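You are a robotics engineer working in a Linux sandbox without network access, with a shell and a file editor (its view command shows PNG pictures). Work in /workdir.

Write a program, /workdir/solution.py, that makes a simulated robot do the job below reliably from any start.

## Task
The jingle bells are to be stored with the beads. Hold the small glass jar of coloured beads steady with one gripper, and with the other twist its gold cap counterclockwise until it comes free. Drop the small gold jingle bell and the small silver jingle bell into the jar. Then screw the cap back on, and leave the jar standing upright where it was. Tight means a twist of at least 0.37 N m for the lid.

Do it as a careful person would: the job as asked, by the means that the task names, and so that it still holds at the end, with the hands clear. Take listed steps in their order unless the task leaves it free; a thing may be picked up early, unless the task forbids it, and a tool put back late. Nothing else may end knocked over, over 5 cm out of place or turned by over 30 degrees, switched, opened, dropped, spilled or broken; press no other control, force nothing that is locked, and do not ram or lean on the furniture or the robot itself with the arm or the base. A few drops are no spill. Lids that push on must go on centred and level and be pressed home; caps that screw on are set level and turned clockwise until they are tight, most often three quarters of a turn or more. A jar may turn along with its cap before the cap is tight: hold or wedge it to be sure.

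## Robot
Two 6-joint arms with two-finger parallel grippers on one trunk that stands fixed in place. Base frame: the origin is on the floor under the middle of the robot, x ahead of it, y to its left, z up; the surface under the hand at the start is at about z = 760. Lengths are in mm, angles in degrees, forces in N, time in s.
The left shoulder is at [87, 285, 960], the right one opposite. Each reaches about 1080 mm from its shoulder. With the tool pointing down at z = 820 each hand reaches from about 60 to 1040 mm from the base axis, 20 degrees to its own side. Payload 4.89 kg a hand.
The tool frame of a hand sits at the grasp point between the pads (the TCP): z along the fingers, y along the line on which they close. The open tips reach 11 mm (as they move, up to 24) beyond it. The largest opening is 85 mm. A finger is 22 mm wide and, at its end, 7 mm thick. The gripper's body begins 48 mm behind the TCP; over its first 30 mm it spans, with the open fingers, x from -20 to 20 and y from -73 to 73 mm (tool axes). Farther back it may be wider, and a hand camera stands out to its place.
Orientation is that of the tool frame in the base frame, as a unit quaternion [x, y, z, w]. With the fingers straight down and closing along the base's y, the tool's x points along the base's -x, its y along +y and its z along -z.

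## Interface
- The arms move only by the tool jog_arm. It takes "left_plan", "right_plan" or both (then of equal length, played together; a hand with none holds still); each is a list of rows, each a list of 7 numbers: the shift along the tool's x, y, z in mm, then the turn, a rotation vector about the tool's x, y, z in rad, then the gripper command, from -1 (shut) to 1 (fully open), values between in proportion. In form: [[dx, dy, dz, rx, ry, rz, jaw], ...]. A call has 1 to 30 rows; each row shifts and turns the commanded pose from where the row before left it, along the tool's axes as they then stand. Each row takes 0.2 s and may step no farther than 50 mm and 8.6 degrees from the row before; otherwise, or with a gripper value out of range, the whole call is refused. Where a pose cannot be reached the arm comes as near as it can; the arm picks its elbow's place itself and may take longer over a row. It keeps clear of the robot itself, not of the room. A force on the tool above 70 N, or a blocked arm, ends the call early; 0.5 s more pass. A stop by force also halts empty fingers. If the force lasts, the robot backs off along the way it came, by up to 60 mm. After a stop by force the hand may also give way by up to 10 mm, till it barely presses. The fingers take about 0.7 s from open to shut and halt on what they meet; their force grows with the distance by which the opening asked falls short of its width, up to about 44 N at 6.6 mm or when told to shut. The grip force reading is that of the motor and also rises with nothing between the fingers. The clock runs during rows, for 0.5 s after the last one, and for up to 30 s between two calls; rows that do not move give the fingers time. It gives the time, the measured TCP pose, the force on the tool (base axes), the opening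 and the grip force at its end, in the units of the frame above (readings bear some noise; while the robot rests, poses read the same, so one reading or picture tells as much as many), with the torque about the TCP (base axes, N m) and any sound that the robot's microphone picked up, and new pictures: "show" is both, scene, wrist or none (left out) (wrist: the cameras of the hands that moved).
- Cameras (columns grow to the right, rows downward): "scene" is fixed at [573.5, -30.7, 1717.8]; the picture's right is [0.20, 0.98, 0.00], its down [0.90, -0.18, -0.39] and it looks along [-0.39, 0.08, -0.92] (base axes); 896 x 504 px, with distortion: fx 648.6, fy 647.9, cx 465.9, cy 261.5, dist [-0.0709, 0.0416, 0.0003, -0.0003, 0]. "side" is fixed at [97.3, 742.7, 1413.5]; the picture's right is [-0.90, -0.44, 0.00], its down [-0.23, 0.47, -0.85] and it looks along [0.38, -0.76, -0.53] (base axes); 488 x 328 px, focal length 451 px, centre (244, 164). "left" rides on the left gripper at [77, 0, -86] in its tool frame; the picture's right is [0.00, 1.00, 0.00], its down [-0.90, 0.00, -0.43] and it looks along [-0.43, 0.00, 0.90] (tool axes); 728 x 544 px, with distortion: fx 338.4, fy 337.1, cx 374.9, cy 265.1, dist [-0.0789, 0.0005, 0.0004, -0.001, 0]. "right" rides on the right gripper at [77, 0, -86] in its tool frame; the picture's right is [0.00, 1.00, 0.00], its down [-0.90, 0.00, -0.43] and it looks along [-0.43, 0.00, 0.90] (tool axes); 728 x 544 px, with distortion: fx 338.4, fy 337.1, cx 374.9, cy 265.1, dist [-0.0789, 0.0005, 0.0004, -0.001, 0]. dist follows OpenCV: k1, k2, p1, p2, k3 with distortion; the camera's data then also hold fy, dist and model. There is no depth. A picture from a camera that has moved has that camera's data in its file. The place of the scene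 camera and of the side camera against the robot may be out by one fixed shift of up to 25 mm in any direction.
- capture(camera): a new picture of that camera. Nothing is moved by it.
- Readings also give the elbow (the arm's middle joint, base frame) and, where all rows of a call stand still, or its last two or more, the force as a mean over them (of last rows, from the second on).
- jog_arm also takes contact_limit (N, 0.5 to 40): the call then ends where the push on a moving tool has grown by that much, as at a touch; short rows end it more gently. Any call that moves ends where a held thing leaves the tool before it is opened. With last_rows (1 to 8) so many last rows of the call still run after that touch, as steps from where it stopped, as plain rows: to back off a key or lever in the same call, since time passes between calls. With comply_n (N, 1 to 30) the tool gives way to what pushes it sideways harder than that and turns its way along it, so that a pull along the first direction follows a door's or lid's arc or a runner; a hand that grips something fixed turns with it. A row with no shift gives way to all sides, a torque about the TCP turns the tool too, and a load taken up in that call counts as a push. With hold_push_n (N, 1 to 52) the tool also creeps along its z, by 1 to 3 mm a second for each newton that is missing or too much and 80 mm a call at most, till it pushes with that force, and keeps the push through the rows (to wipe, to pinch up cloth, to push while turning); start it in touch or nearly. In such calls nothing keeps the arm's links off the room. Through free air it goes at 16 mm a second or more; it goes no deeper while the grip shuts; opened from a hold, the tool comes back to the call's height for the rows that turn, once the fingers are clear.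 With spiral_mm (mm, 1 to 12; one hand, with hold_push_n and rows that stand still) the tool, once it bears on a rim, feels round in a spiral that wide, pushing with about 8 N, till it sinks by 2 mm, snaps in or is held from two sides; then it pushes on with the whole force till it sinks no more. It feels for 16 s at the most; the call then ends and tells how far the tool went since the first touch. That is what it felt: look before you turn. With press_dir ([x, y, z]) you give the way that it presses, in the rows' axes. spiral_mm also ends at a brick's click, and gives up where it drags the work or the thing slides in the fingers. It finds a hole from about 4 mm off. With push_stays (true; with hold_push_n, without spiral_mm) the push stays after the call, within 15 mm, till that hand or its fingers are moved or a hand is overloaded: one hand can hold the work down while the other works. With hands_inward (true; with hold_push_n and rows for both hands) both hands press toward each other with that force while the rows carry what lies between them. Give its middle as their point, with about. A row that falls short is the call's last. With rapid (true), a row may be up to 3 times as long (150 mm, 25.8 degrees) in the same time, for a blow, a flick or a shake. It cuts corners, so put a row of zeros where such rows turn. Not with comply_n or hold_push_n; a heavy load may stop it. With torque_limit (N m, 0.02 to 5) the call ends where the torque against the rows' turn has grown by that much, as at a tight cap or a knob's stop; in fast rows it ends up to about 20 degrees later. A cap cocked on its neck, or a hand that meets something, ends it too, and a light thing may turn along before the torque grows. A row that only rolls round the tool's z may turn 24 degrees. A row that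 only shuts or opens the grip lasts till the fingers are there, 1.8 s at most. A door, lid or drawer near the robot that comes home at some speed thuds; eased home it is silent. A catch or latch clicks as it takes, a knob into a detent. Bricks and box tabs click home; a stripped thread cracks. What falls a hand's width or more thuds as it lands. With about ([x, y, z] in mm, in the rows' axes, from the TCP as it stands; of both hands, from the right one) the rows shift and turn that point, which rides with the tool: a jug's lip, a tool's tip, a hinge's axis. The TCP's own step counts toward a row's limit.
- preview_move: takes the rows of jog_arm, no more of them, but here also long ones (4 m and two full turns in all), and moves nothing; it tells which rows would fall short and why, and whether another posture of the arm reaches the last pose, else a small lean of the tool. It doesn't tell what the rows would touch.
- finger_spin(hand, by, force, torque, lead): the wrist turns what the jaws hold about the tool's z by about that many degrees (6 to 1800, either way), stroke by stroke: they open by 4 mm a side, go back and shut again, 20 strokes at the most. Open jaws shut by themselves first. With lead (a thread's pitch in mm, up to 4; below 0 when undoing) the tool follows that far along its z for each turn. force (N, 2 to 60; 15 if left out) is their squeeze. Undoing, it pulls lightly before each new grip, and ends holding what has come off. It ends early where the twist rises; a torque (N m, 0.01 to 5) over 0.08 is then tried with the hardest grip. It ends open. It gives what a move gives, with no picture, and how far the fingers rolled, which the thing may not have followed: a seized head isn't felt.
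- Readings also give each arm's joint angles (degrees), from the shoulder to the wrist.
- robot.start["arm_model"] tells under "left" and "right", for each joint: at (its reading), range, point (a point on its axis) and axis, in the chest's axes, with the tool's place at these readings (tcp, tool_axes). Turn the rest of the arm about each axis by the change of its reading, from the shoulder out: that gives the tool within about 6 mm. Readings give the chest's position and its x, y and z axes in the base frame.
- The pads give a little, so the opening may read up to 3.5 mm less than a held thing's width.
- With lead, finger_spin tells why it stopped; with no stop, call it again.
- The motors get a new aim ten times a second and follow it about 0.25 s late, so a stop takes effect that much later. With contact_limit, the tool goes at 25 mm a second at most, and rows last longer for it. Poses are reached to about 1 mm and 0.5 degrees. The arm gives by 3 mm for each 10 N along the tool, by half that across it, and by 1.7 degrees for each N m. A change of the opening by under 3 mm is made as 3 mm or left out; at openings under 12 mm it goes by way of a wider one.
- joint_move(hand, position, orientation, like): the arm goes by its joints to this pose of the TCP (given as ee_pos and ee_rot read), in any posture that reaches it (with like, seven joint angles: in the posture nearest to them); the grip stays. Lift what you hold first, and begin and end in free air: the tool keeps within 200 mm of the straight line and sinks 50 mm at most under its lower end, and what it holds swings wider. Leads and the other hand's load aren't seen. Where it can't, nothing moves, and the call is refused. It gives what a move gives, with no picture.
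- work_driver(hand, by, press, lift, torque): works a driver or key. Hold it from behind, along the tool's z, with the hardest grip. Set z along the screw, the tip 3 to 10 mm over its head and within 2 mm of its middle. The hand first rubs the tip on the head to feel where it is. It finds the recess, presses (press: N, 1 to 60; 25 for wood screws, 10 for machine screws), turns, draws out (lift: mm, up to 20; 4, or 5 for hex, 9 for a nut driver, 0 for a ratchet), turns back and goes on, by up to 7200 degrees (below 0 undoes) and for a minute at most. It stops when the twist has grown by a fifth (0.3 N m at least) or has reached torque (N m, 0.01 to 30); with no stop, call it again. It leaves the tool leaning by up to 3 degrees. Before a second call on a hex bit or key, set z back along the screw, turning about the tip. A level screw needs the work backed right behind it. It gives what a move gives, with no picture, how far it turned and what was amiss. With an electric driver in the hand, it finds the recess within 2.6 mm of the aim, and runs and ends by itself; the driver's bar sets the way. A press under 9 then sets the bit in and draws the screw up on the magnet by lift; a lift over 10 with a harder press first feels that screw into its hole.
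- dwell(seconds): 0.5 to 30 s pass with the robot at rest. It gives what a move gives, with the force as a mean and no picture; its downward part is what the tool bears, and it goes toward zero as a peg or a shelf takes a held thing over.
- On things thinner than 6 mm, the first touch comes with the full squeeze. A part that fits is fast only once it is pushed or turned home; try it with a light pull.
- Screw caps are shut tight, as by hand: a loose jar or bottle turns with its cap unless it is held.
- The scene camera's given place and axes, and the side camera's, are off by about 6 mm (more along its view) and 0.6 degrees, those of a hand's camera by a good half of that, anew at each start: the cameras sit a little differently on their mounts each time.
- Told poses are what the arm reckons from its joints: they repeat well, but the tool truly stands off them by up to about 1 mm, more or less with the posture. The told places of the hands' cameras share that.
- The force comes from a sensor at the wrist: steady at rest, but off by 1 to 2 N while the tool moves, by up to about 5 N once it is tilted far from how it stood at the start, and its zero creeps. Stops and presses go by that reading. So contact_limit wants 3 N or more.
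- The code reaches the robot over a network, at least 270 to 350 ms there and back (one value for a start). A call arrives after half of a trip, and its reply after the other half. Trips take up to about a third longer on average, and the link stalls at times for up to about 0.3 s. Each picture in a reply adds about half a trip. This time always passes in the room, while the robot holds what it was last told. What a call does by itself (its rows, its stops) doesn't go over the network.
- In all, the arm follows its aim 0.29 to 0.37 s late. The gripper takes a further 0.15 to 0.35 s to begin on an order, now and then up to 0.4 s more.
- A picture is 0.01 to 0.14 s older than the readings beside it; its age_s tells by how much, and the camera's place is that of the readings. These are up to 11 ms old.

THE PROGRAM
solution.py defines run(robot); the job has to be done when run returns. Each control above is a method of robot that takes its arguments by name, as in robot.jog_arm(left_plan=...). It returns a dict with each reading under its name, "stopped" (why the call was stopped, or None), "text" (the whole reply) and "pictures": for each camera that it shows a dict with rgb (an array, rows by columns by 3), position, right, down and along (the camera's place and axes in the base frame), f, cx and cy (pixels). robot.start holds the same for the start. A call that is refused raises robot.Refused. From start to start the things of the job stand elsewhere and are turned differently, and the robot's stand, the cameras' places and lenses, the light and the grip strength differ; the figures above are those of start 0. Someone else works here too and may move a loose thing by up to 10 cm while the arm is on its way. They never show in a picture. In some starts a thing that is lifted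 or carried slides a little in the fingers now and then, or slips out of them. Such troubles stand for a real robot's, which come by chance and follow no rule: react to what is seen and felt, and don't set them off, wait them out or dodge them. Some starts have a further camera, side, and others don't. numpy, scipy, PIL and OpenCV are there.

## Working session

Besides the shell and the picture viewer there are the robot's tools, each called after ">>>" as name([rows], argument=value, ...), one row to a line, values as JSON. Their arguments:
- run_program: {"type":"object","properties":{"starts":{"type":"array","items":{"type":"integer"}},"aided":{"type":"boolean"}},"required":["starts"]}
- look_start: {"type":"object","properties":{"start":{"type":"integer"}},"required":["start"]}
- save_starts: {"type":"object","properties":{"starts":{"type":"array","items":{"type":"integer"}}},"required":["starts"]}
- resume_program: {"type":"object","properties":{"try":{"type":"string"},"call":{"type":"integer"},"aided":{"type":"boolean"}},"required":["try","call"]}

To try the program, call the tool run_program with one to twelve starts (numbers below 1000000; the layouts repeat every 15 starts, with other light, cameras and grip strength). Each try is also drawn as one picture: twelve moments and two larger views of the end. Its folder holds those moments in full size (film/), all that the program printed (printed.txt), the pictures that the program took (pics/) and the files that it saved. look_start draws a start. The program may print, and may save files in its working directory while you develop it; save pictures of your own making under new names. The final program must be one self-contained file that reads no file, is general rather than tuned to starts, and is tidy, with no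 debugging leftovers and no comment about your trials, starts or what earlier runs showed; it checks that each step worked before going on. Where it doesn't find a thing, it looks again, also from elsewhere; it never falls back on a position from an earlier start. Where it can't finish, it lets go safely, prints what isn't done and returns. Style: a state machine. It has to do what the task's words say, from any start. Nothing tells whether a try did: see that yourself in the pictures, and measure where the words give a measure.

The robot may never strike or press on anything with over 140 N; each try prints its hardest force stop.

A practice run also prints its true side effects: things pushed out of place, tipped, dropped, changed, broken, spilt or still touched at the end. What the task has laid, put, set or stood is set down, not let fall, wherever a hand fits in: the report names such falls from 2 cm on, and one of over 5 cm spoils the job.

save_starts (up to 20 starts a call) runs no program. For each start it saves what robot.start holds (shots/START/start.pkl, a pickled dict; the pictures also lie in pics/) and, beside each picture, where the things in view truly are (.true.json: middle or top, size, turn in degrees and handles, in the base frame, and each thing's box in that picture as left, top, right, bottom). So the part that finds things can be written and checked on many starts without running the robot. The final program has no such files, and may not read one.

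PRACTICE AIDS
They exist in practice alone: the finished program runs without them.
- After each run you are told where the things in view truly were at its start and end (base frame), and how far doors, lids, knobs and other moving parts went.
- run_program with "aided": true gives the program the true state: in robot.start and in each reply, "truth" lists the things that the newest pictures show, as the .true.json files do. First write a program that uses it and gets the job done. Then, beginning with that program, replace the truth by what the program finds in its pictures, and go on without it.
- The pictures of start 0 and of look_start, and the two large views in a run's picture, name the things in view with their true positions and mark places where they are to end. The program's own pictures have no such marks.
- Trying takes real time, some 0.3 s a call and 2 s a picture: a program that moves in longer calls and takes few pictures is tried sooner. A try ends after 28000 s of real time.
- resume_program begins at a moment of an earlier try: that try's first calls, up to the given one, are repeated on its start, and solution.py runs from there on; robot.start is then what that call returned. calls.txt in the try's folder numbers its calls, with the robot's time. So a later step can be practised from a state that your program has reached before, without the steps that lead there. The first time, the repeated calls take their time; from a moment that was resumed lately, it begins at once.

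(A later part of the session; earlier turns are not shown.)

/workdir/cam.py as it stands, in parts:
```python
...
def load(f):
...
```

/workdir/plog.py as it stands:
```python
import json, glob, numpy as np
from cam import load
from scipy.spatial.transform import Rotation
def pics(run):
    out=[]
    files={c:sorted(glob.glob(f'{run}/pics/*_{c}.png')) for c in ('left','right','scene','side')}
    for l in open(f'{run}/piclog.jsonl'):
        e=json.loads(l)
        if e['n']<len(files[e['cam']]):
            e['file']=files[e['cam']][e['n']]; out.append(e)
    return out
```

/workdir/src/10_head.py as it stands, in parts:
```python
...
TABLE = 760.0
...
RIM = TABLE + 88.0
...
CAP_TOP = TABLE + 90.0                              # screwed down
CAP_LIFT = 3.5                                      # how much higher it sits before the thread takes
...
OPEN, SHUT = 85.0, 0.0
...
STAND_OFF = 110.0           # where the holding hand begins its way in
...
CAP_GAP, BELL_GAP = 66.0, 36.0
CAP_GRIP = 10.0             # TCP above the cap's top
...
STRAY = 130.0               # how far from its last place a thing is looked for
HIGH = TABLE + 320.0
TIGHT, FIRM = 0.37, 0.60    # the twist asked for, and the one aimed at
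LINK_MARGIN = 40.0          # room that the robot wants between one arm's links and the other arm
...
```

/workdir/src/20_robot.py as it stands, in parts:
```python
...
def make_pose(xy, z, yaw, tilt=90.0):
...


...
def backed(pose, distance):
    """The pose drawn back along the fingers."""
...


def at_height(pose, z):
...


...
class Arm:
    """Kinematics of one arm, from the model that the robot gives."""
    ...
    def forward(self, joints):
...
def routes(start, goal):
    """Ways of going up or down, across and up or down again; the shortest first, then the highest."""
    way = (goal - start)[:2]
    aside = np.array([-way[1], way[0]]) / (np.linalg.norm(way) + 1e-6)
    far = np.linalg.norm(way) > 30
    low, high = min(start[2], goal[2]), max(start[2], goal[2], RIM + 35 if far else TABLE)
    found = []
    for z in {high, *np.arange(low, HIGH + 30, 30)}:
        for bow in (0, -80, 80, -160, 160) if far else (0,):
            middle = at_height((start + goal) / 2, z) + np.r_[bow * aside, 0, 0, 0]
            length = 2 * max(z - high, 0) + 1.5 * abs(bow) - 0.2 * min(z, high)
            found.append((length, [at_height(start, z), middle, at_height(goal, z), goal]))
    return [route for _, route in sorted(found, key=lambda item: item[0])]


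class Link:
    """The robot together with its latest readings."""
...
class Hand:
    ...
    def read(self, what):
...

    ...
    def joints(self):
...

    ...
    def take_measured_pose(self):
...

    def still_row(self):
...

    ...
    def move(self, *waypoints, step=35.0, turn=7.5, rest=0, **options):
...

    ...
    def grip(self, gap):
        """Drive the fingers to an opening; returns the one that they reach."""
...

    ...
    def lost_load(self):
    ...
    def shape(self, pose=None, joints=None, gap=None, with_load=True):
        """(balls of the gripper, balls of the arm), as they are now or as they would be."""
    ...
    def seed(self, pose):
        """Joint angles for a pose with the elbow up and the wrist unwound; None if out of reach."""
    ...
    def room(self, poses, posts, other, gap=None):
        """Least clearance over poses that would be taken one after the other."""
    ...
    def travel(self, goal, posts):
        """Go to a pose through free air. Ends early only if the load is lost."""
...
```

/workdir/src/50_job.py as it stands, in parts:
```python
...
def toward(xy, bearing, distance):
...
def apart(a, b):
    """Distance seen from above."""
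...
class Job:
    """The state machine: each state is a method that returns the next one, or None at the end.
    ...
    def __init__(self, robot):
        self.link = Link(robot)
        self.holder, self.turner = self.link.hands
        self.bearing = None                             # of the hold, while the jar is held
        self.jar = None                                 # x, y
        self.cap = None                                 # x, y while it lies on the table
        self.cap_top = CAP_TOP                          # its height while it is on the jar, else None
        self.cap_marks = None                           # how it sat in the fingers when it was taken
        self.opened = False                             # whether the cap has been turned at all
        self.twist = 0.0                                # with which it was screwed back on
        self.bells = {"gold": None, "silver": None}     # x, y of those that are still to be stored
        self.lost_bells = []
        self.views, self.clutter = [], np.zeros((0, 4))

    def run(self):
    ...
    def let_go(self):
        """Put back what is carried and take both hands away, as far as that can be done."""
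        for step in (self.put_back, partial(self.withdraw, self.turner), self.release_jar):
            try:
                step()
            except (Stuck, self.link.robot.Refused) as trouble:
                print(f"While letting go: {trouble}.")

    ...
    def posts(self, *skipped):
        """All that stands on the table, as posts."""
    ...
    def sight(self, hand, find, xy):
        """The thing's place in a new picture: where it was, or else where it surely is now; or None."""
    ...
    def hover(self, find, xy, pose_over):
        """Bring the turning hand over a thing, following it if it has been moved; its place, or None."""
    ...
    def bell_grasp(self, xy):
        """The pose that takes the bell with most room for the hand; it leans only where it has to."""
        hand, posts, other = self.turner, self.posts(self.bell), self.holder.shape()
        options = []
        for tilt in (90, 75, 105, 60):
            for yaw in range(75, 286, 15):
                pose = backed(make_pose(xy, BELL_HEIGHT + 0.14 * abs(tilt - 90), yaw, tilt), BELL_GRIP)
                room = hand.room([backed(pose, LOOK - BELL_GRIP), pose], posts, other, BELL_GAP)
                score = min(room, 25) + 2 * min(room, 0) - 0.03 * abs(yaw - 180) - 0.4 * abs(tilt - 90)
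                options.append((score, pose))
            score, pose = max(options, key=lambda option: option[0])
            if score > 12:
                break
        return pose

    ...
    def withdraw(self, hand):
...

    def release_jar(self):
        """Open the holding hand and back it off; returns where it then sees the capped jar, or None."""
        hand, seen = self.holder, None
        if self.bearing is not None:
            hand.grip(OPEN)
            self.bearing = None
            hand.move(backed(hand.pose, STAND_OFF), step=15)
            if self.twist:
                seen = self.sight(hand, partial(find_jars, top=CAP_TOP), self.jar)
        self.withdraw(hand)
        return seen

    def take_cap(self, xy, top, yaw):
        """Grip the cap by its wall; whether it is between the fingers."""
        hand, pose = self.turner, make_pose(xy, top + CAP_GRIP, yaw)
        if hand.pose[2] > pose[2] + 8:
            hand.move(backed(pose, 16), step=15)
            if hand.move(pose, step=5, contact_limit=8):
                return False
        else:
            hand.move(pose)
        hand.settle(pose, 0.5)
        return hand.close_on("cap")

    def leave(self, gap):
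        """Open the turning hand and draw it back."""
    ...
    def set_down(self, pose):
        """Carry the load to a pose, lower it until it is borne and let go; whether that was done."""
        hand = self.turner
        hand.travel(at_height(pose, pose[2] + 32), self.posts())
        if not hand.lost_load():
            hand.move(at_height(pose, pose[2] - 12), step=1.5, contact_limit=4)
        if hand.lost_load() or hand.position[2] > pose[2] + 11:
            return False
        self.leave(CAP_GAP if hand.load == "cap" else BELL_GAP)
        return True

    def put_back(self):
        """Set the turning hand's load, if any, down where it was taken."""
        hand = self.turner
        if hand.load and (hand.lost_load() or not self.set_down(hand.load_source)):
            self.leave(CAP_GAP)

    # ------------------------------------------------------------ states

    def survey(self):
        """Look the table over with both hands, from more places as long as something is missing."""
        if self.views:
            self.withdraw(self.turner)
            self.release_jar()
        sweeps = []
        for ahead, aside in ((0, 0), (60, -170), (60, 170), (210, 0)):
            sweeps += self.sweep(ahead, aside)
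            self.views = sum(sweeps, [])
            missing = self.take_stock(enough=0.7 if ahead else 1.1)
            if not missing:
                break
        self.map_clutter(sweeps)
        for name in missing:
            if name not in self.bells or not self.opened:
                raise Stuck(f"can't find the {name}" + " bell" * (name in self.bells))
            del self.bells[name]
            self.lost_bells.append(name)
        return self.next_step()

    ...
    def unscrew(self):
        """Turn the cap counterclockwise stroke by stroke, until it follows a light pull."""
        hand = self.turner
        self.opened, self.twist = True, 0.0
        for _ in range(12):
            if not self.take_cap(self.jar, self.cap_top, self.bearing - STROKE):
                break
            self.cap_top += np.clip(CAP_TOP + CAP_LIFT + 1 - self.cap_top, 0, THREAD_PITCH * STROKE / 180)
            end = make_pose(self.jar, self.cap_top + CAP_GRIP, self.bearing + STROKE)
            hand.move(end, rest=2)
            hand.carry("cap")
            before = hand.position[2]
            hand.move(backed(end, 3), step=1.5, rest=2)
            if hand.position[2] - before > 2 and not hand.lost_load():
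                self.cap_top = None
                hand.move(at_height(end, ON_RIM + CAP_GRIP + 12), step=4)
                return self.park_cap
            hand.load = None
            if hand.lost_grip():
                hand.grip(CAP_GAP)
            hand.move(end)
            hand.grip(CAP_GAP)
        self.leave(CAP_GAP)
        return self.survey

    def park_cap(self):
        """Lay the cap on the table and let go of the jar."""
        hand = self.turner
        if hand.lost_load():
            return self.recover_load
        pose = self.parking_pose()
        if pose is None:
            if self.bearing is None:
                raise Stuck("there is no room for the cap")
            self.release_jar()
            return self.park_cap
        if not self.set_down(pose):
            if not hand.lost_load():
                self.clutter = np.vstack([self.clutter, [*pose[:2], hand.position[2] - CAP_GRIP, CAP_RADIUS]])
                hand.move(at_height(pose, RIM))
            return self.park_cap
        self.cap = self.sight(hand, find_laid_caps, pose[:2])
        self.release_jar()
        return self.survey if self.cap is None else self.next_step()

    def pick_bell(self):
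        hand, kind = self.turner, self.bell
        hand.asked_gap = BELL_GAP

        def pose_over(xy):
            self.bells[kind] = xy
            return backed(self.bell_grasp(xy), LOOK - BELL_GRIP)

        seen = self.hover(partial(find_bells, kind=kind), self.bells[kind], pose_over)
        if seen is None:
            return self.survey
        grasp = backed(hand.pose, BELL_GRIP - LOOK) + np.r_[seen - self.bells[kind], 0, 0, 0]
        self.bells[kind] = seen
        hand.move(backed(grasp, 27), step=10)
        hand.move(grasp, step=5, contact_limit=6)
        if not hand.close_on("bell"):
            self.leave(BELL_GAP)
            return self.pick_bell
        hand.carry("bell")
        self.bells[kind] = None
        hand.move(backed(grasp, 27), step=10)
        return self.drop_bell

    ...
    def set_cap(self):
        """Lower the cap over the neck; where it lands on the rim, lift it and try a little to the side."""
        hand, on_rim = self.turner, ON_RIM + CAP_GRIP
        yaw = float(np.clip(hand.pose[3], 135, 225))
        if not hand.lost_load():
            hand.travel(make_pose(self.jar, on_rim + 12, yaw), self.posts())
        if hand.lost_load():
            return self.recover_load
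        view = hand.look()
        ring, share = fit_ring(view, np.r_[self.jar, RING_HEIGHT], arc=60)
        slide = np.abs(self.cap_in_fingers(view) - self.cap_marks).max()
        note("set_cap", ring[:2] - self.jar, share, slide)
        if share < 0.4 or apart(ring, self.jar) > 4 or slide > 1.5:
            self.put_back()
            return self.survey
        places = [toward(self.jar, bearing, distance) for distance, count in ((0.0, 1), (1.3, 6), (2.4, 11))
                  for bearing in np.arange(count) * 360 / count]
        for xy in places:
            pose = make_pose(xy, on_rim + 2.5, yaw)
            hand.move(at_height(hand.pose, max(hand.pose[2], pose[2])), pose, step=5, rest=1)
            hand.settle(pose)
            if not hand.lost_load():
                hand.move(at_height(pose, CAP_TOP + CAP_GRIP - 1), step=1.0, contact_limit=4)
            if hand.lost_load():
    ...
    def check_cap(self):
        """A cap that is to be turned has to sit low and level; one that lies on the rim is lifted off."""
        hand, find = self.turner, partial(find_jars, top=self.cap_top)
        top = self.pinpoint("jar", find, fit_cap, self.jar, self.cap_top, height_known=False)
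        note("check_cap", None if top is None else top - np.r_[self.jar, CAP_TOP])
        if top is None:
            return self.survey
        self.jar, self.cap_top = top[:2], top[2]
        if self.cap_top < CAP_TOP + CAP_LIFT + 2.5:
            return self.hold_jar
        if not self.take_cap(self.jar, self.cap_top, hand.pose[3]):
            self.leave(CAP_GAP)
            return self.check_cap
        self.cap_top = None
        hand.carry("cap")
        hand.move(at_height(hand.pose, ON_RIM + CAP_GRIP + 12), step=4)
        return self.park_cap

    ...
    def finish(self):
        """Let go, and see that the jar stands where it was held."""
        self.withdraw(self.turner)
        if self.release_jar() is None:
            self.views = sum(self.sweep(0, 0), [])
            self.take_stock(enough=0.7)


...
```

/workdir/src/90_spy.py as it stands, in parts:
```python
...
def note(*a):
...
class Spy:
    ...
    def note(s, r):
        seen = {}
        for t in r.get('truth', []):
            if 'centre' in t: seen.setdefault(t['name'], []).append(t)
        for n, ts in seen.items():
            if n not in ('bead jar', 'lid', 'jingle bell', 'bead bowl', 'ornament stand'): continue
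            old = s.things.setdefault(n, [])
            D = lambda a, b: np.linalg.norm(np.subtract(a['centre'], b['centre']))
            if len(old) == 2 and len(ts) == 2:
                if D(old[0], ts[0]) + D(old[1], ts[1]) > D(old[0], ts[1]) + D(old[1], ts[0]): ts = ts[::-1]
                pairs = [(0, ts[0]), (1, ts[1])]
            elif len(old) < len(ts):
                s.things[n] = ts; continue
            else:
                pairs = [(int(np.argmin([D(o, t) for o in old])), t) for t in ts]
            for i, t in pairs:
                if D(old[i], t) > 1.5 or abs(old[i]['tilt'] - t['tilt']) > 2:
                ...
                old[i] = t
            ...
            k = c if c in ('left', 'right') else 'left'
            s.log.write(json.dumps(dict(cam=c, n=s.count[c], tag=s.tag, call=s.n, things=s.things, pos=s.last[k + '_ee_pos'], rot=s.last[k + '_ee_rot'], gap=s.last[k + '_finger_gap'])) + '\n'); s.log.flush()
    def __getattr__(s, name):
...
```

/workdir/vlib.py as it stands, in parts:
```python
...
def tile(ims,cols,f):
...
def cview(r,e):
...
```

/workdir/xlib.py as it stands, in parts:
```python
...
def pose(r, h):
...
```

```bash
cd /workdir; python3 - <<'E'
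p='/workdir/src/50_job.py'; s=open(p).read()
def rep(a,b):
    global s
    assert s.count(a)==1,(s.count(a),a); s=s.replace(a,b)
rep('''        for step in (self.put_back, partial(self.withdraw, self.turner), self.release_jar):
''','''        for step in (self.put_back, partial(self.withdraw, self.turner),
                     self.release_jar, partial(self.withdraw, self.holder)):
''')
rep(s[s.index('    def release_jar(self):'):s.index('    def take_cap(self')],'''    def release_jar(self):
        if self.bearing is not None:
            self.holder.grip(OPEN)
            self.bearing = None
            self.holder.move(backed(self.holder.pose, STAND_OFF), step=15)

''')
rep('''            self.withdraw(self.turner)
            self.release_jar()
        sweeps''','''            self.withdraw(self.turner)
            self.release_jar()
            self.withdraw(self.holder)
        sweeps''')
rep('''            self.release_jar()
            return self.park_cap
''','''            self.release_jar()
            self.withdraw(self.holder)
            return self.park_cap
''')
rep('''        self.release_jar()
        return self.survey if self.cap is None''','''        self.release_jar()
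        self.withdraw(self.holder)
        return self.survey if self.cap is None''')
rep('''        if self.release_jar() is None:
            self.views''','''        self.release_jar()
        seen = self.sight(self.holder, partial(find_jars, top=CAP_TOP), self.jar)
        self.withdraw(self.holder)
        if seen is None:
            self.views''')
rep('''            self.jar, self.cap_top = top[:2], top[2]
            if self.twist > TIGHT + 0.06 and self.cap_top < CAP_TOP + 2.2:
                return self.finish
        return self.unscrew
''','''            self.jar, self.cap_top = top[:2], top[2]
        return self.finish if self.twist > TIGHT + 0.06 and self.cap_top < CAP_TOP + 2.2 else self.unscrew
''')
rep('''        hand.travel(at_height(pose, pose[2] + 32), self.posts())
        if not hand.lost_load():
            hand.move(at_height(pose, pose[2] - 12), step=1.5, contact_limit=4)
''','''        hand.travel(at_height(pose, max(pose[2] + 12, CARRY)), self.posts())
        if not hand.lost_load() and not hand.move(at_height(pose, pose[2] + 12), step=5, contact_limit=6):
            hand.move(at_height(pose, pose[2] - 12), step=1.5, contact_limit=4)
''')
rep("hand.move(at_height(pose, RIM))","hand.move(at_height(pose, CARRY))")
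s=s.replace("ON_RIM + CAP_GRIP + 12","CARRY").replace("make_pose(self.jar, on_rim + 12, yaw)","make_pose(self.jar, CARRY, yaw)")
rep('''        if share < 0.4 or apart(ring, self.jar) > 4 or slide > 1.5:
            self.put_back()
            return self.survey
''','''        if share < 0.4 or apart(ring, self.jar) > 4:
            seen = self.hover(find_open_jars, self.jar, lambda xy: make_pose(toward(xy, yaw, -45), CARRY + 15, yaw))
            self.jar = self.jar if seen is None else seen
            return self.park_cap
        if slide > 1.5:
            return self.park_cap
''')
rep('''            self.leave(BELL_GAP)
            return self.pick_bell
''','''            self.failed_grasps.append(grasp)
            self.leave(BELL_GAP)
            return self.survey
''')
rep('''            self.leave(CAP_GAP)
            return self.fetch_cap
''','''            self.leave(CAP_GAP)
            return self.survey
''')
rep('''        self.lost_bells = []
''','''        self.lost_bells = []
        self.failed_grasps = []
''')
rep('''                options.append((score, pose))
            score, pose''','''                failures = sum(np.abs(pose - failed).max() < 20 for failed in self.failed_grasps)
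                options.append((score - 10 * failures, pose))
            score, pose''')
open(p,'w').write(s)
p='/workdir/src/10_head.py'; s=open(p).read()
rep("HIGH = TABLE + 320.0\n","CARRY = RIM + 36.0          # TCP height at which the fingers and their load clear the jar\nHIGH = TABLE + 320.0        # and that at which the hands look the table over and rest\n")
open(p,'w').write(s)
p='/workdir/src/20_robot.py'; s=open(p).read()
rep("RIM + 35 if far","CARRY if far")
open(p,'w').write(s)
E
cat > src/95_inject.py <<'E'

# dev only: self-made faults to exercise the recovery paths. FAULTS maps the layout's jar place to a list of faults
def _fault_list(robot):
    jar = [t for t in robot.start['truth'] if t['name'] == 'bead jar'][0]['centre']
    return list(FAULTS[min(FAULTS, key=lambda k: np.hypot(k[0] - jar[0], k[1] - jar[1]))])
_jog = Link.jog
def jog(self, plans, **o):
    job = self.job
    for f in list(job.faults):
        hand = job.turner
        if f[0] == 'slip' and f[1] == self.robot.tag and hand in plans and hand.load:
            # ('slip', state, condition on xyz relative to the jar)
            p, A, rows = hand.position, hand.axes, plans[hand]
            for i, r in enumerate(rows):
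                p = p + A @ r[:3]; A = A @ Rotation.from_rotvec(r[3:6]).as_matrix()
                if f[2](apart(p, job.jar), p[2]):
                    job.faults.remove(f); note('INJECT slip', f[1], p)
                    jaw = 2 * (hand.gap + 14) / OPEN - 1
                    k = max(0, i - 1)
                    new = rows[:k] + [r[:6] + [jaw] for r in rows[k:i + 2]]
                    _jog(self, {hand: new}); _jog(self, {hand: [hand.still_row()]}); hand.take_measured_pose()
                    return 'left the tool'
    return _jog(self, plans, **o)
Link.jog = jog
def _hook(name):
    f0 = getattr(Job, name)
    def g(self):
        for f in list(self.faults):
            if f[0] == 'before' and f[1] == name:
                self.faults.remove(f); note('INJECT before', name); r = f[2](self)
                if callable(r): return r
                break
        return f0(self)
    g.__name__ = name; setattr(Job, name, g)
for _n in 'hold_jar aim_at_cap unscrew park_cap pick_bell drop_bell measure_neck fetch_cap set_cap check_cap tighten check_tight'.split(): _hook(_n)
_init = Job.__init__
def init(self, robot):
    _init(self, robot); self.link.job = self; self.faults = _fault_list(robot)
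Job.__init__ = init
def shift(what, dx, dy):
    def f(job):
        if what == 'bell': job.bells[job.bell] = job.bells[job.bell] + [dx, dy]
        else: setattr(job, what, getattr(job, what) + [dx, dy])
    return f
def on_rim(dx, dy):
    def f(job):
        h = job.turner; p = make_pose(job.jar + [dx, dy], CARRY, float(np.clip(h.pose[3], 135, 225)))
        h.travel(p, job.posts()); h.move(at_height(p, 860), step=1.0, contact_limit=4)
        job.cap_top = CAP_TOP + CAP_LIFT; job.leave(CAP_GAP); return job.check_cap
    return f
def swap(job):
    ph = Job.plan_hold
    def plan(self):
        self.link.hands, keep = self.link.hands, self.link.hands[0].room
        left = self.link.hands[0]
        left.room = lambda poses, posts, other, gap=None: -1 if gap == OPEN else keep(poses, posts, other, gap)
        try: return ph(self)
        finally: del left.room
    job.plan_hold = plan.__get__(job)
E
cat > tmp/f1.py <<'E'
FAULTS = {
 (354,61): [('slip','drop_bell',lambda d,z: d<90 and z>870), ('slip','park_cap',lambda d,z: d>70)],
 (397,154): [('slip','unscrew',lambda d,z: z>876), ('slip','drop_bell',lambda d,z: d<12), ('before','set_cap',on_rim(4,3))],
 (307,47): [('slip','park_cap',lambda d,z: d>25), ('slip','drop_bell',lambda d,z: d<30), ('before','fetch_cap',shift('jar',1.5,-1.5))],
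 (293,-21): [('before','hold_jar',swap), ('before','hold_jar',shift('jar',60,-70)), ('before','pick_bell',shift('bell',70,60)), ('before','fetch_cap',shift('cap',-50,70))],
 (283,97): [('before','hold_jar',shift('jar',-40,-85)), ('before','drop_bell',shift('jar',80,-50)), ('before','set_cap',shift('jar',-20,60)), ('slip','set_cap',lambda d,z: d<50)],
}
E
./build.sh dev "src/95_inject.py tmp/f1.py"
```

```text
(no output)
```

>>> run_program(starts=[0,1,2,8,6], aided=true)

```text
start 0: the program ran to its end; ended at 335 s after 151 calls; force stops 0; side effects: bead jar was pushed out of place; picture: runs/012_start0/film.png
truly, at the start (base frame, mm): bead jar middle [354.0, 61.0, 804.0], turned 30.0 degrees; jingle bell middle [337.0, 204.0, 770.0], turned 94.0 degrees; jingle bell middle [407.0, -121.0, 770.0], turned -121.0 degrees; ornament stand middle [572.0, -180.0, 864.0], turned 90.0 degrees; bead bowl middle [468.0, 0.0, 783.0], turned 90.0 degrees; pipe cleaner middle [603.0, 278.0, 763.0]; pipe cleaner middle [632.0, 277.0, 763.0]; gift box lid middle [720.0, -180.0, 769.0], turned 93.0 degrees; lid middle [354.0, 61.0, 844.0], turned 29.0 degrees; star ornament middle [536.0, -345.0, 762.0], turned 110.0 degrees; rubber stamp middle [720.0, -330.0, 799.0], turned 158.0 degrees; coiling dowel middle [685.0, 230.0, 765.0], turned 94.0 degrees
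truly, at the end (base frame, mm): bead jar middle [308.0, 99.0, 804.0], turned 0.0 degrees; jingle bell middle [315.0, 92.0, 790.0], turned 113.0 degrees; jingle bell middle [295.0, 93.0, 797.0], turned 65.0 degrees; sponge middle [550.0, -450.0, 776.0]; star ornament middle [536.0, -345.0, 762.0], turned 110.0 degrees; yarn ball middle [629.0, 679.0, 806.0], turned 110.0 degrees; pipe cleaner middle [603.0, 278.0, 763.0]; pipe cleaner middle [632.0, 277.0, 763.0]
The cap slipped out of the fingers; looking for it.
The bell slipped out of the fingers; looking for it.
Stopped: the right hand's way is blocked: fell short.
Not done: the cap isn't screwed on tight.
OPEN park_cap recover_load survey pick_bell drop_bell recover_load survey BELL BELL measure_neck fetch_cap set_cap

start 1: the program ran to its end; ended at 172 s after 74 calls; force stops 0; side effects: none; picture: runs/012_start1/film.png
truly, at the start (base frame, mm): bead jar middle [397.0, 154.0, 804.0], turned -45.0 degrees; jingle bell middle [369.0, -10.0, 770.0], turned -97.0 degrees; jingle bell middle [340.0, 54.0, 770.0], turned -64.0 degrees; lid middle [397.0, 154.0, 844.0], turned -45.0 degrees; pipe cleaner middle [603.0, 228.0, 763.0]; pipe cleaner middle [632.0, 227.0, 763.0]; yarn ball middle [629.0, 629.0, 806.0], turned 110.0 degrees; ornament stand middle [572.0, -230.0, 864.0], turned 90.0 degrees; bead bowl middle [667.0, -50.0, 783.0], turned 90.0 degrees; coiling dowel middle [685.0, 180.0, 765.0], turned 94.0 degrees; yarn end middle [687.0, 602.0, 776.0]
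truly, at the end (base frame, mm): bead jar middle [396.0, 154.0, 804.0], turned -45.0 degrees; jingle bell middle [369.0, -10.0, 770.0], turned -97.0 degrees; jingle bell middle [340.0, 54.0, 770.0], turned -64.0 degrees; sponge middle [550.0, -500.0, 776.0]; star ornament middle [536.0, -395.0, 762.0], turned 110.0 degrees; yarn ball middle [629.0, 629.0, 806.0], turned 110.0 degrees; lid middle [396.0, 154.0, 847.0], turned -46.0 degrees; ornament stand middle [572.0, -230.0, 864.0], turned 90.0 degrees; yarn end middle [687.0, 602.0, 776.0]; rubber stamp middle [720.0, -380.0, 799.0], turned 158.0 degrees
The cap slipped out of the fingers; looking for it.
Stopped: the right hand's way is blocked: fell short.
Not done: the gold bell isn't in the jar; the silver bell isn't in the jar; the cap isn't screwed on tight.
OPEN recover_load survey check_cap

start 2: the program ran to its end; ended at 2596 s after 1446 calls; force stops 1, the hardest at 85 N; side effects: ornament stand was pushed out of place; bead jar was pushed out of place; picture: runs/012_start2/film.png
truly, at the start (base frame, mm): bead jar middle [307.0, 48.0, 804.0], turned -154.0 degrees; jingle bell middle [367.0, -218.0, 770.0], turned -112.0 degrees; jingle bell middle [323.0, -33.0, 770.0], turned 11.0 degrees; rubber stamp middle [770.0, -330.0, 799.0], turned 158.0 degrees; sponge middle [600.0, -450.0, 776.0]; star ornament middle [586.0, -345.0, 762.0], turned 110.0 degrees; pipe cleaner middle [653.0, 278.0, 763.0]; pipe cleaner middle [682.0, 277.0, 763.0]; ink pad middle [770.0, -450.0, 768.0], turned 90.0 degrees; coiling dowel middle [735.0, 230.0, 765.0], turned 94.0 degrees; bead bowl middle [694.0, 0.0, 783.0], turned 90.0 degrees; wooden base middle [820.0, 190.0, 765.0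], turned 90.0 degrees; ornament stand middle [622.0, -180.0, 864.0], turned 90.0 degrees; gift box lid middle [770.0, -180.0, 769.0], turned 93.0 degrees; mini pom-pom middle [827.0, 44.0, 771.0], turned 152.0 degrees; mini pom-pom middle [816.0, 30.0, 771.0], turned 126.0 degrees
truly, at the end (base frame, mm): bead jar middle [521.0, -145.0, 804.0], turned -149.0 degrees; jingle bell middle [516.0, -136.0, 790.0], turned -35.0 degrees; jingle bell middle [528.0, -161.0, 792.0], turned 100.0 degrees; sponge middle [600.0, -450.0, 776.0]; star ornament middle [586.0, -345.0, 762.0], turned 110.0 degrees; lid middle [422.0, -183.0, 767.0], turned 26.0 degrees; yarn ball middle [679.0, 679.0, 806.0], turned 110.0 degrees
The cap slipped out of the fingers; looking for it.
The bell slipped out of the fingers; looking for it.
Stopped: park_cap keeps failing.
Not done: the cap isn't screwed on tight.
OPEN park_cap recover_load survey pick_bell drop_bell recover_load survey BELL BELL measure_neck fetch_cap survey measure_neck fetch_cap set_cap park_cap measure_neck fetch_cap set_cap park_cap measure_neck fetch_cap set_cap park_cap measure_neck fetch_cap set_cap park_cap measure_neck fetch_cap set_cap park_cap measure_neck fetch_cap set_cap park_cap measure_neck fetch_cap set_cap park_cap measure_neck fetch_cap set_cap park_cap measure_neck fetch_cap set_cap park_cap measure_neck fetch_cap set_cap park_cap measure_neck fetch_cap set_cap park_cap measure_neck fetch_cap set_cap park_cap measure_neck fetch_cap set_cap

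start 8: the program ran to its end; ended at 366 s after 171 calls; force stops 0; side effects: none; picture: runs/012_start8/film.png
truly, at the start (base frame, mm): bead jar middle [293.0, -21.0, 804.0], turned -95.0 degrees; jingle bell middle [310.0, 34.0, 770.0], turned -179.0 degrees; jingle bell middle [419.0, -70.0, 770.0], turned 123.0 degrees; pipe cleaner middle [653.0, 278.0, 763.0]; ornament stand middle [622.0, -180.0, 864.0], turned 90.0 degrees; pipe cleaner middle [682.0, 277.0, 763.0]; star ornament middle [586.0, -345.0, 762.0], turned 110.0 degrees; coiling dowel middle [735.0, 230.0, 765.0], turned 94.0 degrees; sponge middle [600.0, -450.0, 776.0]; rubber stamp middle [770.0, -330.0, 799.0], turned 158.0 degrees; gift box lid middle [770.0, -180.0, 769.0], turned 93.0 degrees; bead bowl middle [501.0, 0.0, 783.0], turned 90.0 degrees; wooden base middle [820.0, 190.0, 765.0], turned 90.0 degrees; lid middle [293.0, -21.0, 844.0], turned -95.0 degrees; ink pad middle [770.0, -450.0, 768.0], turned 90.0 degrees
truly, at the end (base frame, mm): bead jar middle [292.0, -20.0, 804.0], turned -95.0 degrees; jingle bell middle [278.0, -22.0, 791.0], turned 100.0 degrees; jingle bell middle [292.0, -21.0, 796.0], turned 20.0 degrees; sponge middle [600.0, -450.0, 776.0]; star ornament middle [586.0, -345.0, 762.0], turned 110.0 degrees; yarn ball middle [679.0, 679.0, 806.0], turned 110.0 degrees
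Both bells are in the jar, and its cap is on with 0.67 N m.
OPEN BELL BELL CAP hold_jar CLOSE

start 6: the program ran to its end; ended at 286 s after 132 calls; force stops 0; side effects: none; picture: runs/012_start6/film.png
truly, at the start (base frame, mm): bead jar middle [283.0, 97.0, 804.0], turned -104.0 degrees; jingle bell middle [322.0, -87.0, 770.0], turned 0.0 degrees; jingle bell middle [441.0, -29.0, 770.0], turned 132.0 degrees; pipe cleaner middle [632.0, 377.0, 763.0]; pipe cleaner middle [603.0, 378.0, 763.0]; coiling dowel middle [685.0, 330.0, 765.0], turned 94.0 degrees; star ornament middle [536.0, -245.0, 762.0], turned 110.0 degrees; ornament stand middle [572.0, -80.0, 864.0], turned 90.0 degrees; wooden base middle [770.0, 290.0, 765.0], turned 90.0 degrees; sponge middle [550.0, -350.0, 776.0]; rubber stamp middle [720.0, -230.0, 799.0], turned 158.0 degrees; gift box lid middle [720.0, -80.0, 769.0], turned 93.0 degrees
truly, at the end (base frame, mm): bead jar middle [283.0, 97.0, 804.0], turned -104.0 degrees; jingle bell middle [270.0, 95.0, 792.0], turned -65.0 degrees; jingle bell middle [295.0, 90.0, 795.0], turned 0.0 degrees; lid middle [562.0, 361.0, 786.0], turned 0.0 degrees; sponge middle [550.0, -350.0, 776.0]; pipe cleaner middle [603.0, 378.0, 763.0]; pipe cleaner middle [632.0, 377.0, 763.0]; star ornament middle [536.0, -245.0, 762.0], turned 110.0 degrees; coiling dowel middle [685.0, 330.0, 765.0], turned 94.0 degrees
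The cap slipped out of the fingers; looking for it.
Stopped: the right hand can't reach [575. 383. 834.].
Not done: the cap isn't screwed on tight.
survey hold_jar hold_jar aim_at_cap unscrew park_cap BELL BELL measure_neck fetch_cap set_cap recover_load survey measure_neck fetch_cap
```

```bash
cd /workdir; f(){ grep -E "^(==|INJECT|   MOVED|  -> (take_stock|measure|free_yaws|parking)|   shares|set_cap|check_cap)|out of reach" runs/012_start$1/log.txt | sed 's/   MOVED //; s/  -> //; s/\.0//g' | cut -c1-${2:-130}; }; echo START1; f 1 250| tail -14; tail -5 runs/012_start1/log.txt | cut -c1-400; echo START0; f 0 | awk '/INJECT/{p=1} p' | grep -v -E "^jingle" | head -50; tail -12 runs/012_start0/log.txt | cut -c1-300
```

```text
START1
measure [395.4, 154.29, 850]
== unscrew
lid 0 [396, 154, 848] -> [396, 154, 850] tilt 0
INJECT slip unscrew [395.53, 154.1, 877.1]
lid 0 [396, 154, 850] -> [396, 154, 847] tilt 0
== park_cap
== recover_load
== survey
take_stock [] [395.35, 154.6] None {'gold': array([368.125,  -8.875]), 'silver': array([338.53081832,  54.96649038])}
== check_cap
free_yaws [120, 210]
 #70 161s r n15 [388.7, 130.3, 913.4] yaw 125 F [-0.4, -0.2, 0.1] T [03, -07, 01] gap 65.9 right hand out of reach, approached as far as the arm can: row 15 (row 15: the arm would meet the other arm; short by 25 mm and 5 degrees)
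 #71 162s r n3 [389.2, 131, 913.9] yaw 125.1 F [-0.3, -0.5, 0] T [07, -06, -01] gap 65.9 right hand out of reach, approached as far as the arm can: row 2 (row 2: the arm would meet the other arm; short by 11 mm and 2 degrees)
 #72 163s r n3 [389.2, 130.9, 913.8] yaw 125.1 F [-0.3, -0.3, 0] T [04, -06, -01] gap 65.9 right hand out of reach, approached as far as the arm can: row 1 (row 1: the arm would meet the other arm; short by 12 mm and 3 degrees)
 #70 161s r n15 [388.7, 130.3, 913.4] yaw 125.0 F [-0.4, -0.2, 0.1] T [0.03, -0.07, 0.01] gap 65.9 right hand out of reach, approached as far as the arm can: row 15 (row 15: the arm would meet the other arm; short by 25.0 mm and 5.0 degrees)
 #71 162s r n3 [389.2, 131.0, 913.9] yaw 125.1 F [-0.3, -0.5, 0.0] T [0.07, -0.06, -0.01] gap 65.9 right hand out of reach, approached as far as the arm can: row 2 (row 2: the arm would meet the other arm; short by 11.0 mm and 2.0 degrees)
 #72 163s r n3 [389.2, 130.9, 913.8] yaw 125.1 F [-0.3, -0.3, 0.0] T [0.04, -0.06, -0.01] gap 65.9 right hand out of reach, approached as far as the arm can: row 1 (row 1: the arm would meet the other arm; short by 12.0 mm and 3.0 degrees)
 #73 169s r n23 [396.5, -479.5, 1077.3] yaw 179.9 F [-0.2, 0.0, -0.4] T [0.0, -0.04, -0.01] gap 84.8 
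 #74 172s l n10 [400.4, 479.9, 1080.2] yaw 180.0 F [0.4, 0.3, 0.0] T [-0.04, 0.05, 0.01] gap 85.3 
START0
INJECT slip park_cap [315.51, -7.65, 914.51]
lid 0 [355, 61, 868] -> [317, -3, 768] tilt 0
== park_cap
== recover_load
== survey
take_stock [] [354.98, 58.94] [317.86, -4.51] {'gold': array([337.5  , 201.375]), 'silver': array([ 406.873747  , -122.19968921])}
== pick_bell
== drop_bell
INJECT slip drop_bell [361.71, 51.15, 879.39]
bead jar 0 [355, 61, 804] -> [318, 49, 804] tilt 0
lid 0 [317, -3, 767] -> [316, -6, 767] tilt 0
== recover_load
== survey
take_stock [] [319.21, 46.45] [316.26, -7.73] {'gold': array([356.98998764,  62.494028  ]), 'silver': array([ 406.80438791, -122.3
== pick_bell
== drop_bell
== check_bell
== pick_bell
== drop_bell
== check_bell
== measure_neck
free_yaws [255, 165]
   shares [0.87, 0.87] -18 -1.52
measure [318.56, 49.5, 829.99]
== fetch_cap
free_yaws [135, 225]
bead jar 0 [317, 51, 804] -> [302, 63, 804] tilt 0
   shares [0.8, 1] -0.5 -1.56
measure [315.66, -5.45, 773.8]
bead jar 0 [302, 63, 804] -> [304, 66, 804] tilt 0
lid 0 [315, -6, 768] -> [315, -6, 779] tilt 1
== set_cap
bead jar 0 [304, 66, 804] -> [308, 99, 804] tilt 0
lid 0 [315, -6, 779] -> [318, 50, 868] tilt 1
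set_cap [-0.2, -4.15] 08 1.31
lid 0 [318, 49, 868] -> [350, 81, 883] tilt 1
 #142 310s r n4 [348.1, 88.2, 898.7] yaw 225 F [0.1, -1.2, -0.5] T [0.14, -04, 03] gap 50.9 right hand out of reach, approached as
lid 0 [349, 81, 883] -> [348, 88, 883] tilt 1
 #143 311s r n5 [348.4, 87.9, 900.1] yaw 225 F [-0.2, -1.6, -0.8] T [0.2, -05, 03] gap 50.9 right hand out of reach, approached as
 #144 313s r n5 [348.5, 88, 900] yaw 225 F [-0.1, -1.6, -0.7] T [0.2, -04, 01] gap 50.9 right hand out of reach, approached as far
lid 0 [348, 88, 884] -> [316, -6, 868] tilt 1
lid 0 [316, -6, 868] -> [316, -6, 779] tilt 1
lid 0 [316, -6, 779] -> [316, -6, 768] tilt 1
 #143 311s r n5 [348.4, 87.9, 900.1] yaw 225.0 F [-0.2, -1.6, -0.8] T [0.2, -0.05, 0.03] gap 50.9 right hand out of reach, approached as far as the arm can: row 2 (row 2: the arm would meet the other arm; short by 11.0 mm and 0.0 degrees)
 #144 313s r n5 [348.5, 88.0, 900.0] yaw 225.0 F [-0.1, -1.6, -0.7] T [0.2, -0.04, 0.01] gap 50.9 right hand out of reach, approached as far as the arm can: row 1 (row 1: the arm would meet the other arm; short by 11.0 mm and 0.0 degrees)
 #145 316s r n10 [315.9, -6.2, 884.2] yaw 225.0 F [-0.4, -1.0, -0.8] T [0.14, -0.09, 0.06] gap 50.9 
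   MOVED lid 0 [348.0, 88.0, 884.0] -> [316.0, -6.0, 868.0] tilt 1
 #146 320s r n18 [316.4, -6.3, 795.7] yaw 225.0 F [-0.3, -1.9, 0.1] T [0.24, -0.07, 0.06] gap 50.9 
   MOVED lid 0 [316.0, -6.0, 868.0] -> [316.0, -6.0, 779.0] tilt 1
 #147 323s r n16 [316.3, -6.3, 784.1] yaw 225.0 F [-0.1, -1.7, 0.5] T [0.22, -0.05, 0.05] gap 50.9 stopped in row 10 (right hand): the force on the tool changed by as much as was asked; the commanded pose now lies on the row's line, as far along as the tool got
   MOVED lid 0 [316.0, -6.0, 779.0] -> [316.0, -6.0, 768.0] tilt 1
 #148 325s r n1 [316.3, -6.3, 784.1] yaw 225.0 F [0.0, -1.5, 0.2] T [0.19, -0.04, 0.05] gap 66.4 
 #149 326s r n4 [316.2, -6.4, 834.4] yaw 225.0 F [-0.7, -1.0, -0.2] T [0.14, -0.13, 0.02] gap 66.4 
 #150 332s r n22 [400.8, -480.3, 1079.6] yaw 180.3 F [-0.7, -0.5, -0.4] T [0.05, -0.13, 0.03] gap 85.1 
 #151 335s l n10 [398.3, 480.4, 1080.0] yaw 180.1 F [-0.1, -1.0, -0.9] T [0.14, -0.02, 0.0] gap 85.1 
```

```bash
cd /workdir; awk '/== pick_bell/{p=1} p' runs/012_start0/log.txt | head -20 | sed 's/\.0//g' | cut -c1-200; echo; awk '/== measure_neck/{p=1} p' runs/012_start0/log.txt | head -24 | sed 's/\.0//g'| cut -c1-130; sed -n '/^ *7[0-2]/p' runs/012_start1/calls.txt | cut -c1-200
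```

```text
== pick_bell
  -> bell_grasp [3444, 194.83, 788.22, 135, 60]
 #71 172s r n18 [358.4, 179.3, 824.4] yaw 134.6 F [-0.7, -0.6, 0.6] T [07, -0.12, 01] gap 36.5 
  -> sight [336.5, 203.38]
 #73 174s r n2 [352.4, 186.9, 812.1] yaw 134.6 F [-1, 0.1, -0.1] T [02, -0.13, 0] gap 36.5 
 #74 176s r n6 [342.7, 196.5, 787.8] yaw 134.7 F [-0.9, -0.1, 0.8] T [-01, -0.15, 0] gap 36.5 
 #75 178s r n1 [342.8, 196.5, 788] yaw 134.6 F [-0.9, 0.1, 0.8] T [-04, -0.16, 02] gap 15.2 
   MOVED jingle bell 0 [337, 204, 770] -> [336, 203, 770] tilt 3
 #76 180s r n3 [352.7, 186.5, 811.4] yaw 134.6 F [-1, 0.2, -0.2] T [01, -0.11, -01] gap 15.2 
   MOVED jingle bell 0 [336, 203, 770] -> [346, 193, 793] tilt 3
== drop_bell
INJECT slip drop_bell [361.71, 51.15, 879.39]
 #77 187s r n30 [361.7, 51.6, 891.9] yaw 134.6 F [-0.1, -0.6, -0.2] T [08, -03, 01] gap 29.6 
   MOVED bead jar 0 [355, 61, 804] -> [318, 49, 804] tilt 0
   MOVED jingle bell 0 [346, 193, 793] -> [357, 64, 766] tilt 125
   MOVED lid 0 [317, -3, 767] -> [316, -6, 767] tilt 0
 #78 188s r n1 [361.6, 51.7, 891.7] yaw 134.6 F [-0.2, -0.1, -0.2] T [01, -04, 0] gap 0 
== recover_load
 #79 190s r n3 [361.3, 51.4, 916.8] yaw 134.6 F [-0.6, -0.6, -0.7] T [07, -07, 02] gap 0 
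== survey

== measure_neck
  -> free_yaws [255, 165]
 #121 278s r n10 [318.5, 47.6, 892.2] yaw 255.3 F [0.1, -1.3, -0.1] T [0.18, -02, 01] gap 65.9 
  -> sight [3206, 49.61]
 #123 280s r n2 [319.8, 49.3, 892.3] yaw 255.2 F [-0.4, -1.2, 0.1] T [0.14, -08, 05] gap 65.9 
 #125 284s r n12 [319.6, 49.2, 892.2] yaw 165.2 F [0.2, -1.6, -0.7] T [0.2, -02, 04] gap 65.9 
   shares [0.87, 0.87] -18 -1.52
  -> measure [318.56, 49.5, 829.99]
== fetch_cap
  -> free_yaws [135, 225]
 #127 288s r n6 [315.8, -8.3, 834.3] yaw 135.1 F [0.2, -1.1, 0.1] T [0.12, -03, 05] gap 65.9 
  -> sight [315.26, -6.75]
 #129 290s r n2 [315.2, -7.2, 834.3] yaw 135.1 F [0.6, -1.8, -0.8] T [0.2, 02, 05] gap 65.9 
 #131 294s r n12 [315.3, -7.3, 834.2] yaw 225 F [0, -0.6, -1.1] T [07, -03, 05] gap 65.9 
   MOVED bead jar 0 [317, 51, 804] -> [302, 63, 804] tilt 0
   MOVED jingle bell 0 [326, 46, 790] -> [310, 57, 790] tilt 107
   MOVED jingle bell 1 [307, 41, 797] -> [290, 56, 797] tilt 84
   shares [0.8, 1] -0.5 -1.56
  -> measure [315.66, -5.45, 773.8]
 #133 296s r n3 [315.5, -6.2, 799.7] yaw 225 F [-0.1, -0.9, 0.1] T [0.11, -04, 05] gap 65.9 
 #134 298s r n4 [315.4, -5.8, 783.9] yaw 225 F [-0.3, -1.4, -0.6] T [0.14, -04, 09] gap 65.9 
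   MOVED bead jar 0 [302, 63, 804] -> [304, 66, 804] tilt 0
   MOVED jingle bell 0 [310, 57, 790] -> [311, 59, 790] tilt 107
   MOVED jingle bell 1 [290, 56, 797] -> [292, 59, 797] tilt 84
70 160.9 s jog_arm
71 162.3 s jog_arm
72 163.4 s jog_arm
```

```bash
cd /workdir; cat > tlib.py <<'E'
"""offline Job with a fake robot"""
import pickle,numpy as np
def note(*a): pass
exec(''.join(open(f'src/{f}.py').read() for f in('10_head','20_robot','30_view','50_job')))
class Fake:
    Refused=KeyError
    def __init__(s,n=0): s.start=pickle.load(open(f'shots/{n}/start.pkl','rb'))
def put(h,pose,gap=None):
    j=h.seed(pose); assert j is not None
    a=np.zeros(7); a[Arm.JOINTS]=j; r=h.link.reading
    r[h.name+'_joint angles']=a; h.pose=np.array(pose,float); r[h.name+'_ee_pos']=pose[:3]
    if gap: h.asked_gap=gap; r[h.name+'_finger_gap']=gap
E
python3 - <<'E'
from tlib import *
j=Job(Fake()); L,R=j.link.hands
for rest in [(400,480),(300,600),(200,650),(100,700),(330,640)]:
    put(L,make_pose(rest,HIGH,180)); o=L.shape(); out=[]
    for p in [(388.7,130.3,913.4,125),(348.1,88.2,898.7,225),(355,61,892,180),(337,204,787,180),(397,225,892,180),(257,137,892,180),(257,137,892,135),(257,137,892,225),(314,204,892,225),(314,204,892,135),(314,300,787,180)]:
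        out.append(round(R.room([np.r_[p,90.]],np.zeros((0,4)),o,66)+40))
    print(rest,L.joints.round(),out)
put(L,make_pose((400,480),HIGH,180)); print(L.arm.forward(L.joints)[2].round())
put(R,np.array([388.7,130.3,913.4,125,90])); print(R.arm.forward(R.joints)[2].round())
a=np.vstack(L.shape()); b=np.vstack(R.shape()); d=cdist(a[:,:3],b[:,:3])-a[:,3:]-b[:,3]; i,k=np.unravel_index(d.argmin(),d.shape); print(a[i].round(),b[k].round(),d.min())
E
```

```text
(400, 480) [-33. -24. 118.  94.  90. -33.] [163, 173, 182, 95, 124, 90, 51, 77, 78, 57, 44]
(300, 600) [-63. -32. 122.  90.  90. -63.] [140, 159, 182, 98, 105, 63, 58, 63, 66, 36, 27]
(200, 650) [-89. -37. 124.  86.  90. -89.] [99, 105, 129, 80, 69, 21, 21, 21, 24, 24, 17]
(100, 700) [-110.  -35.  123.   88.   90. -110.] [98, 115, 141, 98, 71, 68, 68, 68, 29, 29, 25]
(330, 640) [-62. -24. 118.  94.  90. -62.] [142, 172, 182, 100, 106, 75, 65, 75, 67, 37, 26]
[[  60.  420.  960.]
 [ 135.  304.  960.]
 [ -81.  320. 1348.]
 [ 247.  532. 1322.]
 [ 316.  426. 1322.]
 [ 400.  480. 1222.]]
[[  60. -420.  960.]
 [ -41. -326.  960.]
 [ 180. -281. 1344.]
 [ 414.  -29. 1155.]
 [ 321.   57. 1155.]
 [ 389.  130. 1055.]]
[135. 304. 960.  58.] [ 342.  197. 1015.   19.] 163.0094755668563
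```

```bash
cd /workdir; awk '/INJECT/{p=1} p' runs/012_start2/log.txt | awk '/^==/{st=$2} /^ #/{last=$0} /MOVED (bead jar|lid)/{ if ($0~/bead jar/ || n++<3) print st, substr(last,1,75), $0} /INJECT/{print} /force on the tool was|above 70/{print}' | sed 's/\.0//g; s/ MOVED//' | head -24 | cut -c1-190
cat > t_v.py <<'E'
from vlib import *
import sys
ims=[]
for spec in sys.argv[1:]:
    r,tag,k=spec.split(':'); r='runs/'+r
    e=[e for e in pics(r) if e['tag']==tag and e['cam'] in('left','right')][int(k)]
    v=cview(r,e); im=(v.rgb*200).clip(0,255).astype(np.uint8)
    ims.append(im[90:440,200:550])
tile(ims,min(4,len(ims)),'tmp/a.png')
E
python3 t_v.py 012_start2:fetch_cap:-3 012_start2:fetch_cap:-1 012_start2:set_cap:-1
```

```text
INJECT slip park_cap [3322, 37.38, 913.79]
  #55 123s r n5 [345.1, 32.7, 914.1] yaw 277.5 F [-0.7, 0.8, -0.2] T [-0.11,    lid 0 [307, 46, 868] -> [477, -113, 786] tilt 92
  #56 125s r n1 [344.9, 32.8, 914.2] yaw 277.4 F [-1, 0.8, -0.5] T [-0.11,    lid 0 [477, -113, 786] -> [554, -121, 767] tilt 180
INJECT slip drop_bell [319.69, 20.17, 892.37]
drop_bell  #103 241s r n22 [314.7, 47.5, 892.1] yaw 179.9 F [-0.4, 0.1, -0.3] T [0,    bead jar 0 [306, 48, 804] -> [279, 52, 804] tilt 0
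INJECT before fetch_cap
fetch_cap  #128 280s r n14 [555.5, -123.7, 839.6] yaw 239.9 F [1.6, -0.9, 10.8] T [0.    bead jar 0 [279, 52, 804] -> [566, -114, 804] tilt 0
fetch_cap  #128 280s r n14 [555.5, -123.7, 839.6] yaw 239.9 F [1.6, -0.9, 10.8] T [0.    lid 0 [554, -121, 767] -> [619, -94, 767] tilt 180
fetch_cap  #137 294s r n12 [618.8, -94.5, 834] yaw 119.9 F [-1.3, -0.4, 0.3] T [0    bead jar 0 [564, -113, 804] -> [551, -102, 804] tilt 0
fetch_cap  #139 297s r n3 [620.4, -95.2, 816.1] yaw 120.1 F [0.2, -2.4, 34.7] T [-0.5    bead jar 0 [551, -102, 804] -> [549, -102, 804] tilt 1
fetch_cap  #163 347s r n12 [618.8, -97.1, 833.6] yaw 89.9 F [0.2, 0.4, 0.9] T [-06,    bead jar 0 [549, -102, 804] -> [547, -102, 804] tilt 0
set_cap  #177 371s r n19 [547.4, -102.8, 884.6] yaw 180 F [-0.1, -0.7, -0.4] T [0    bead jar 0 [547, -101, 804] -> [521, -146, 804] tilt 0
```

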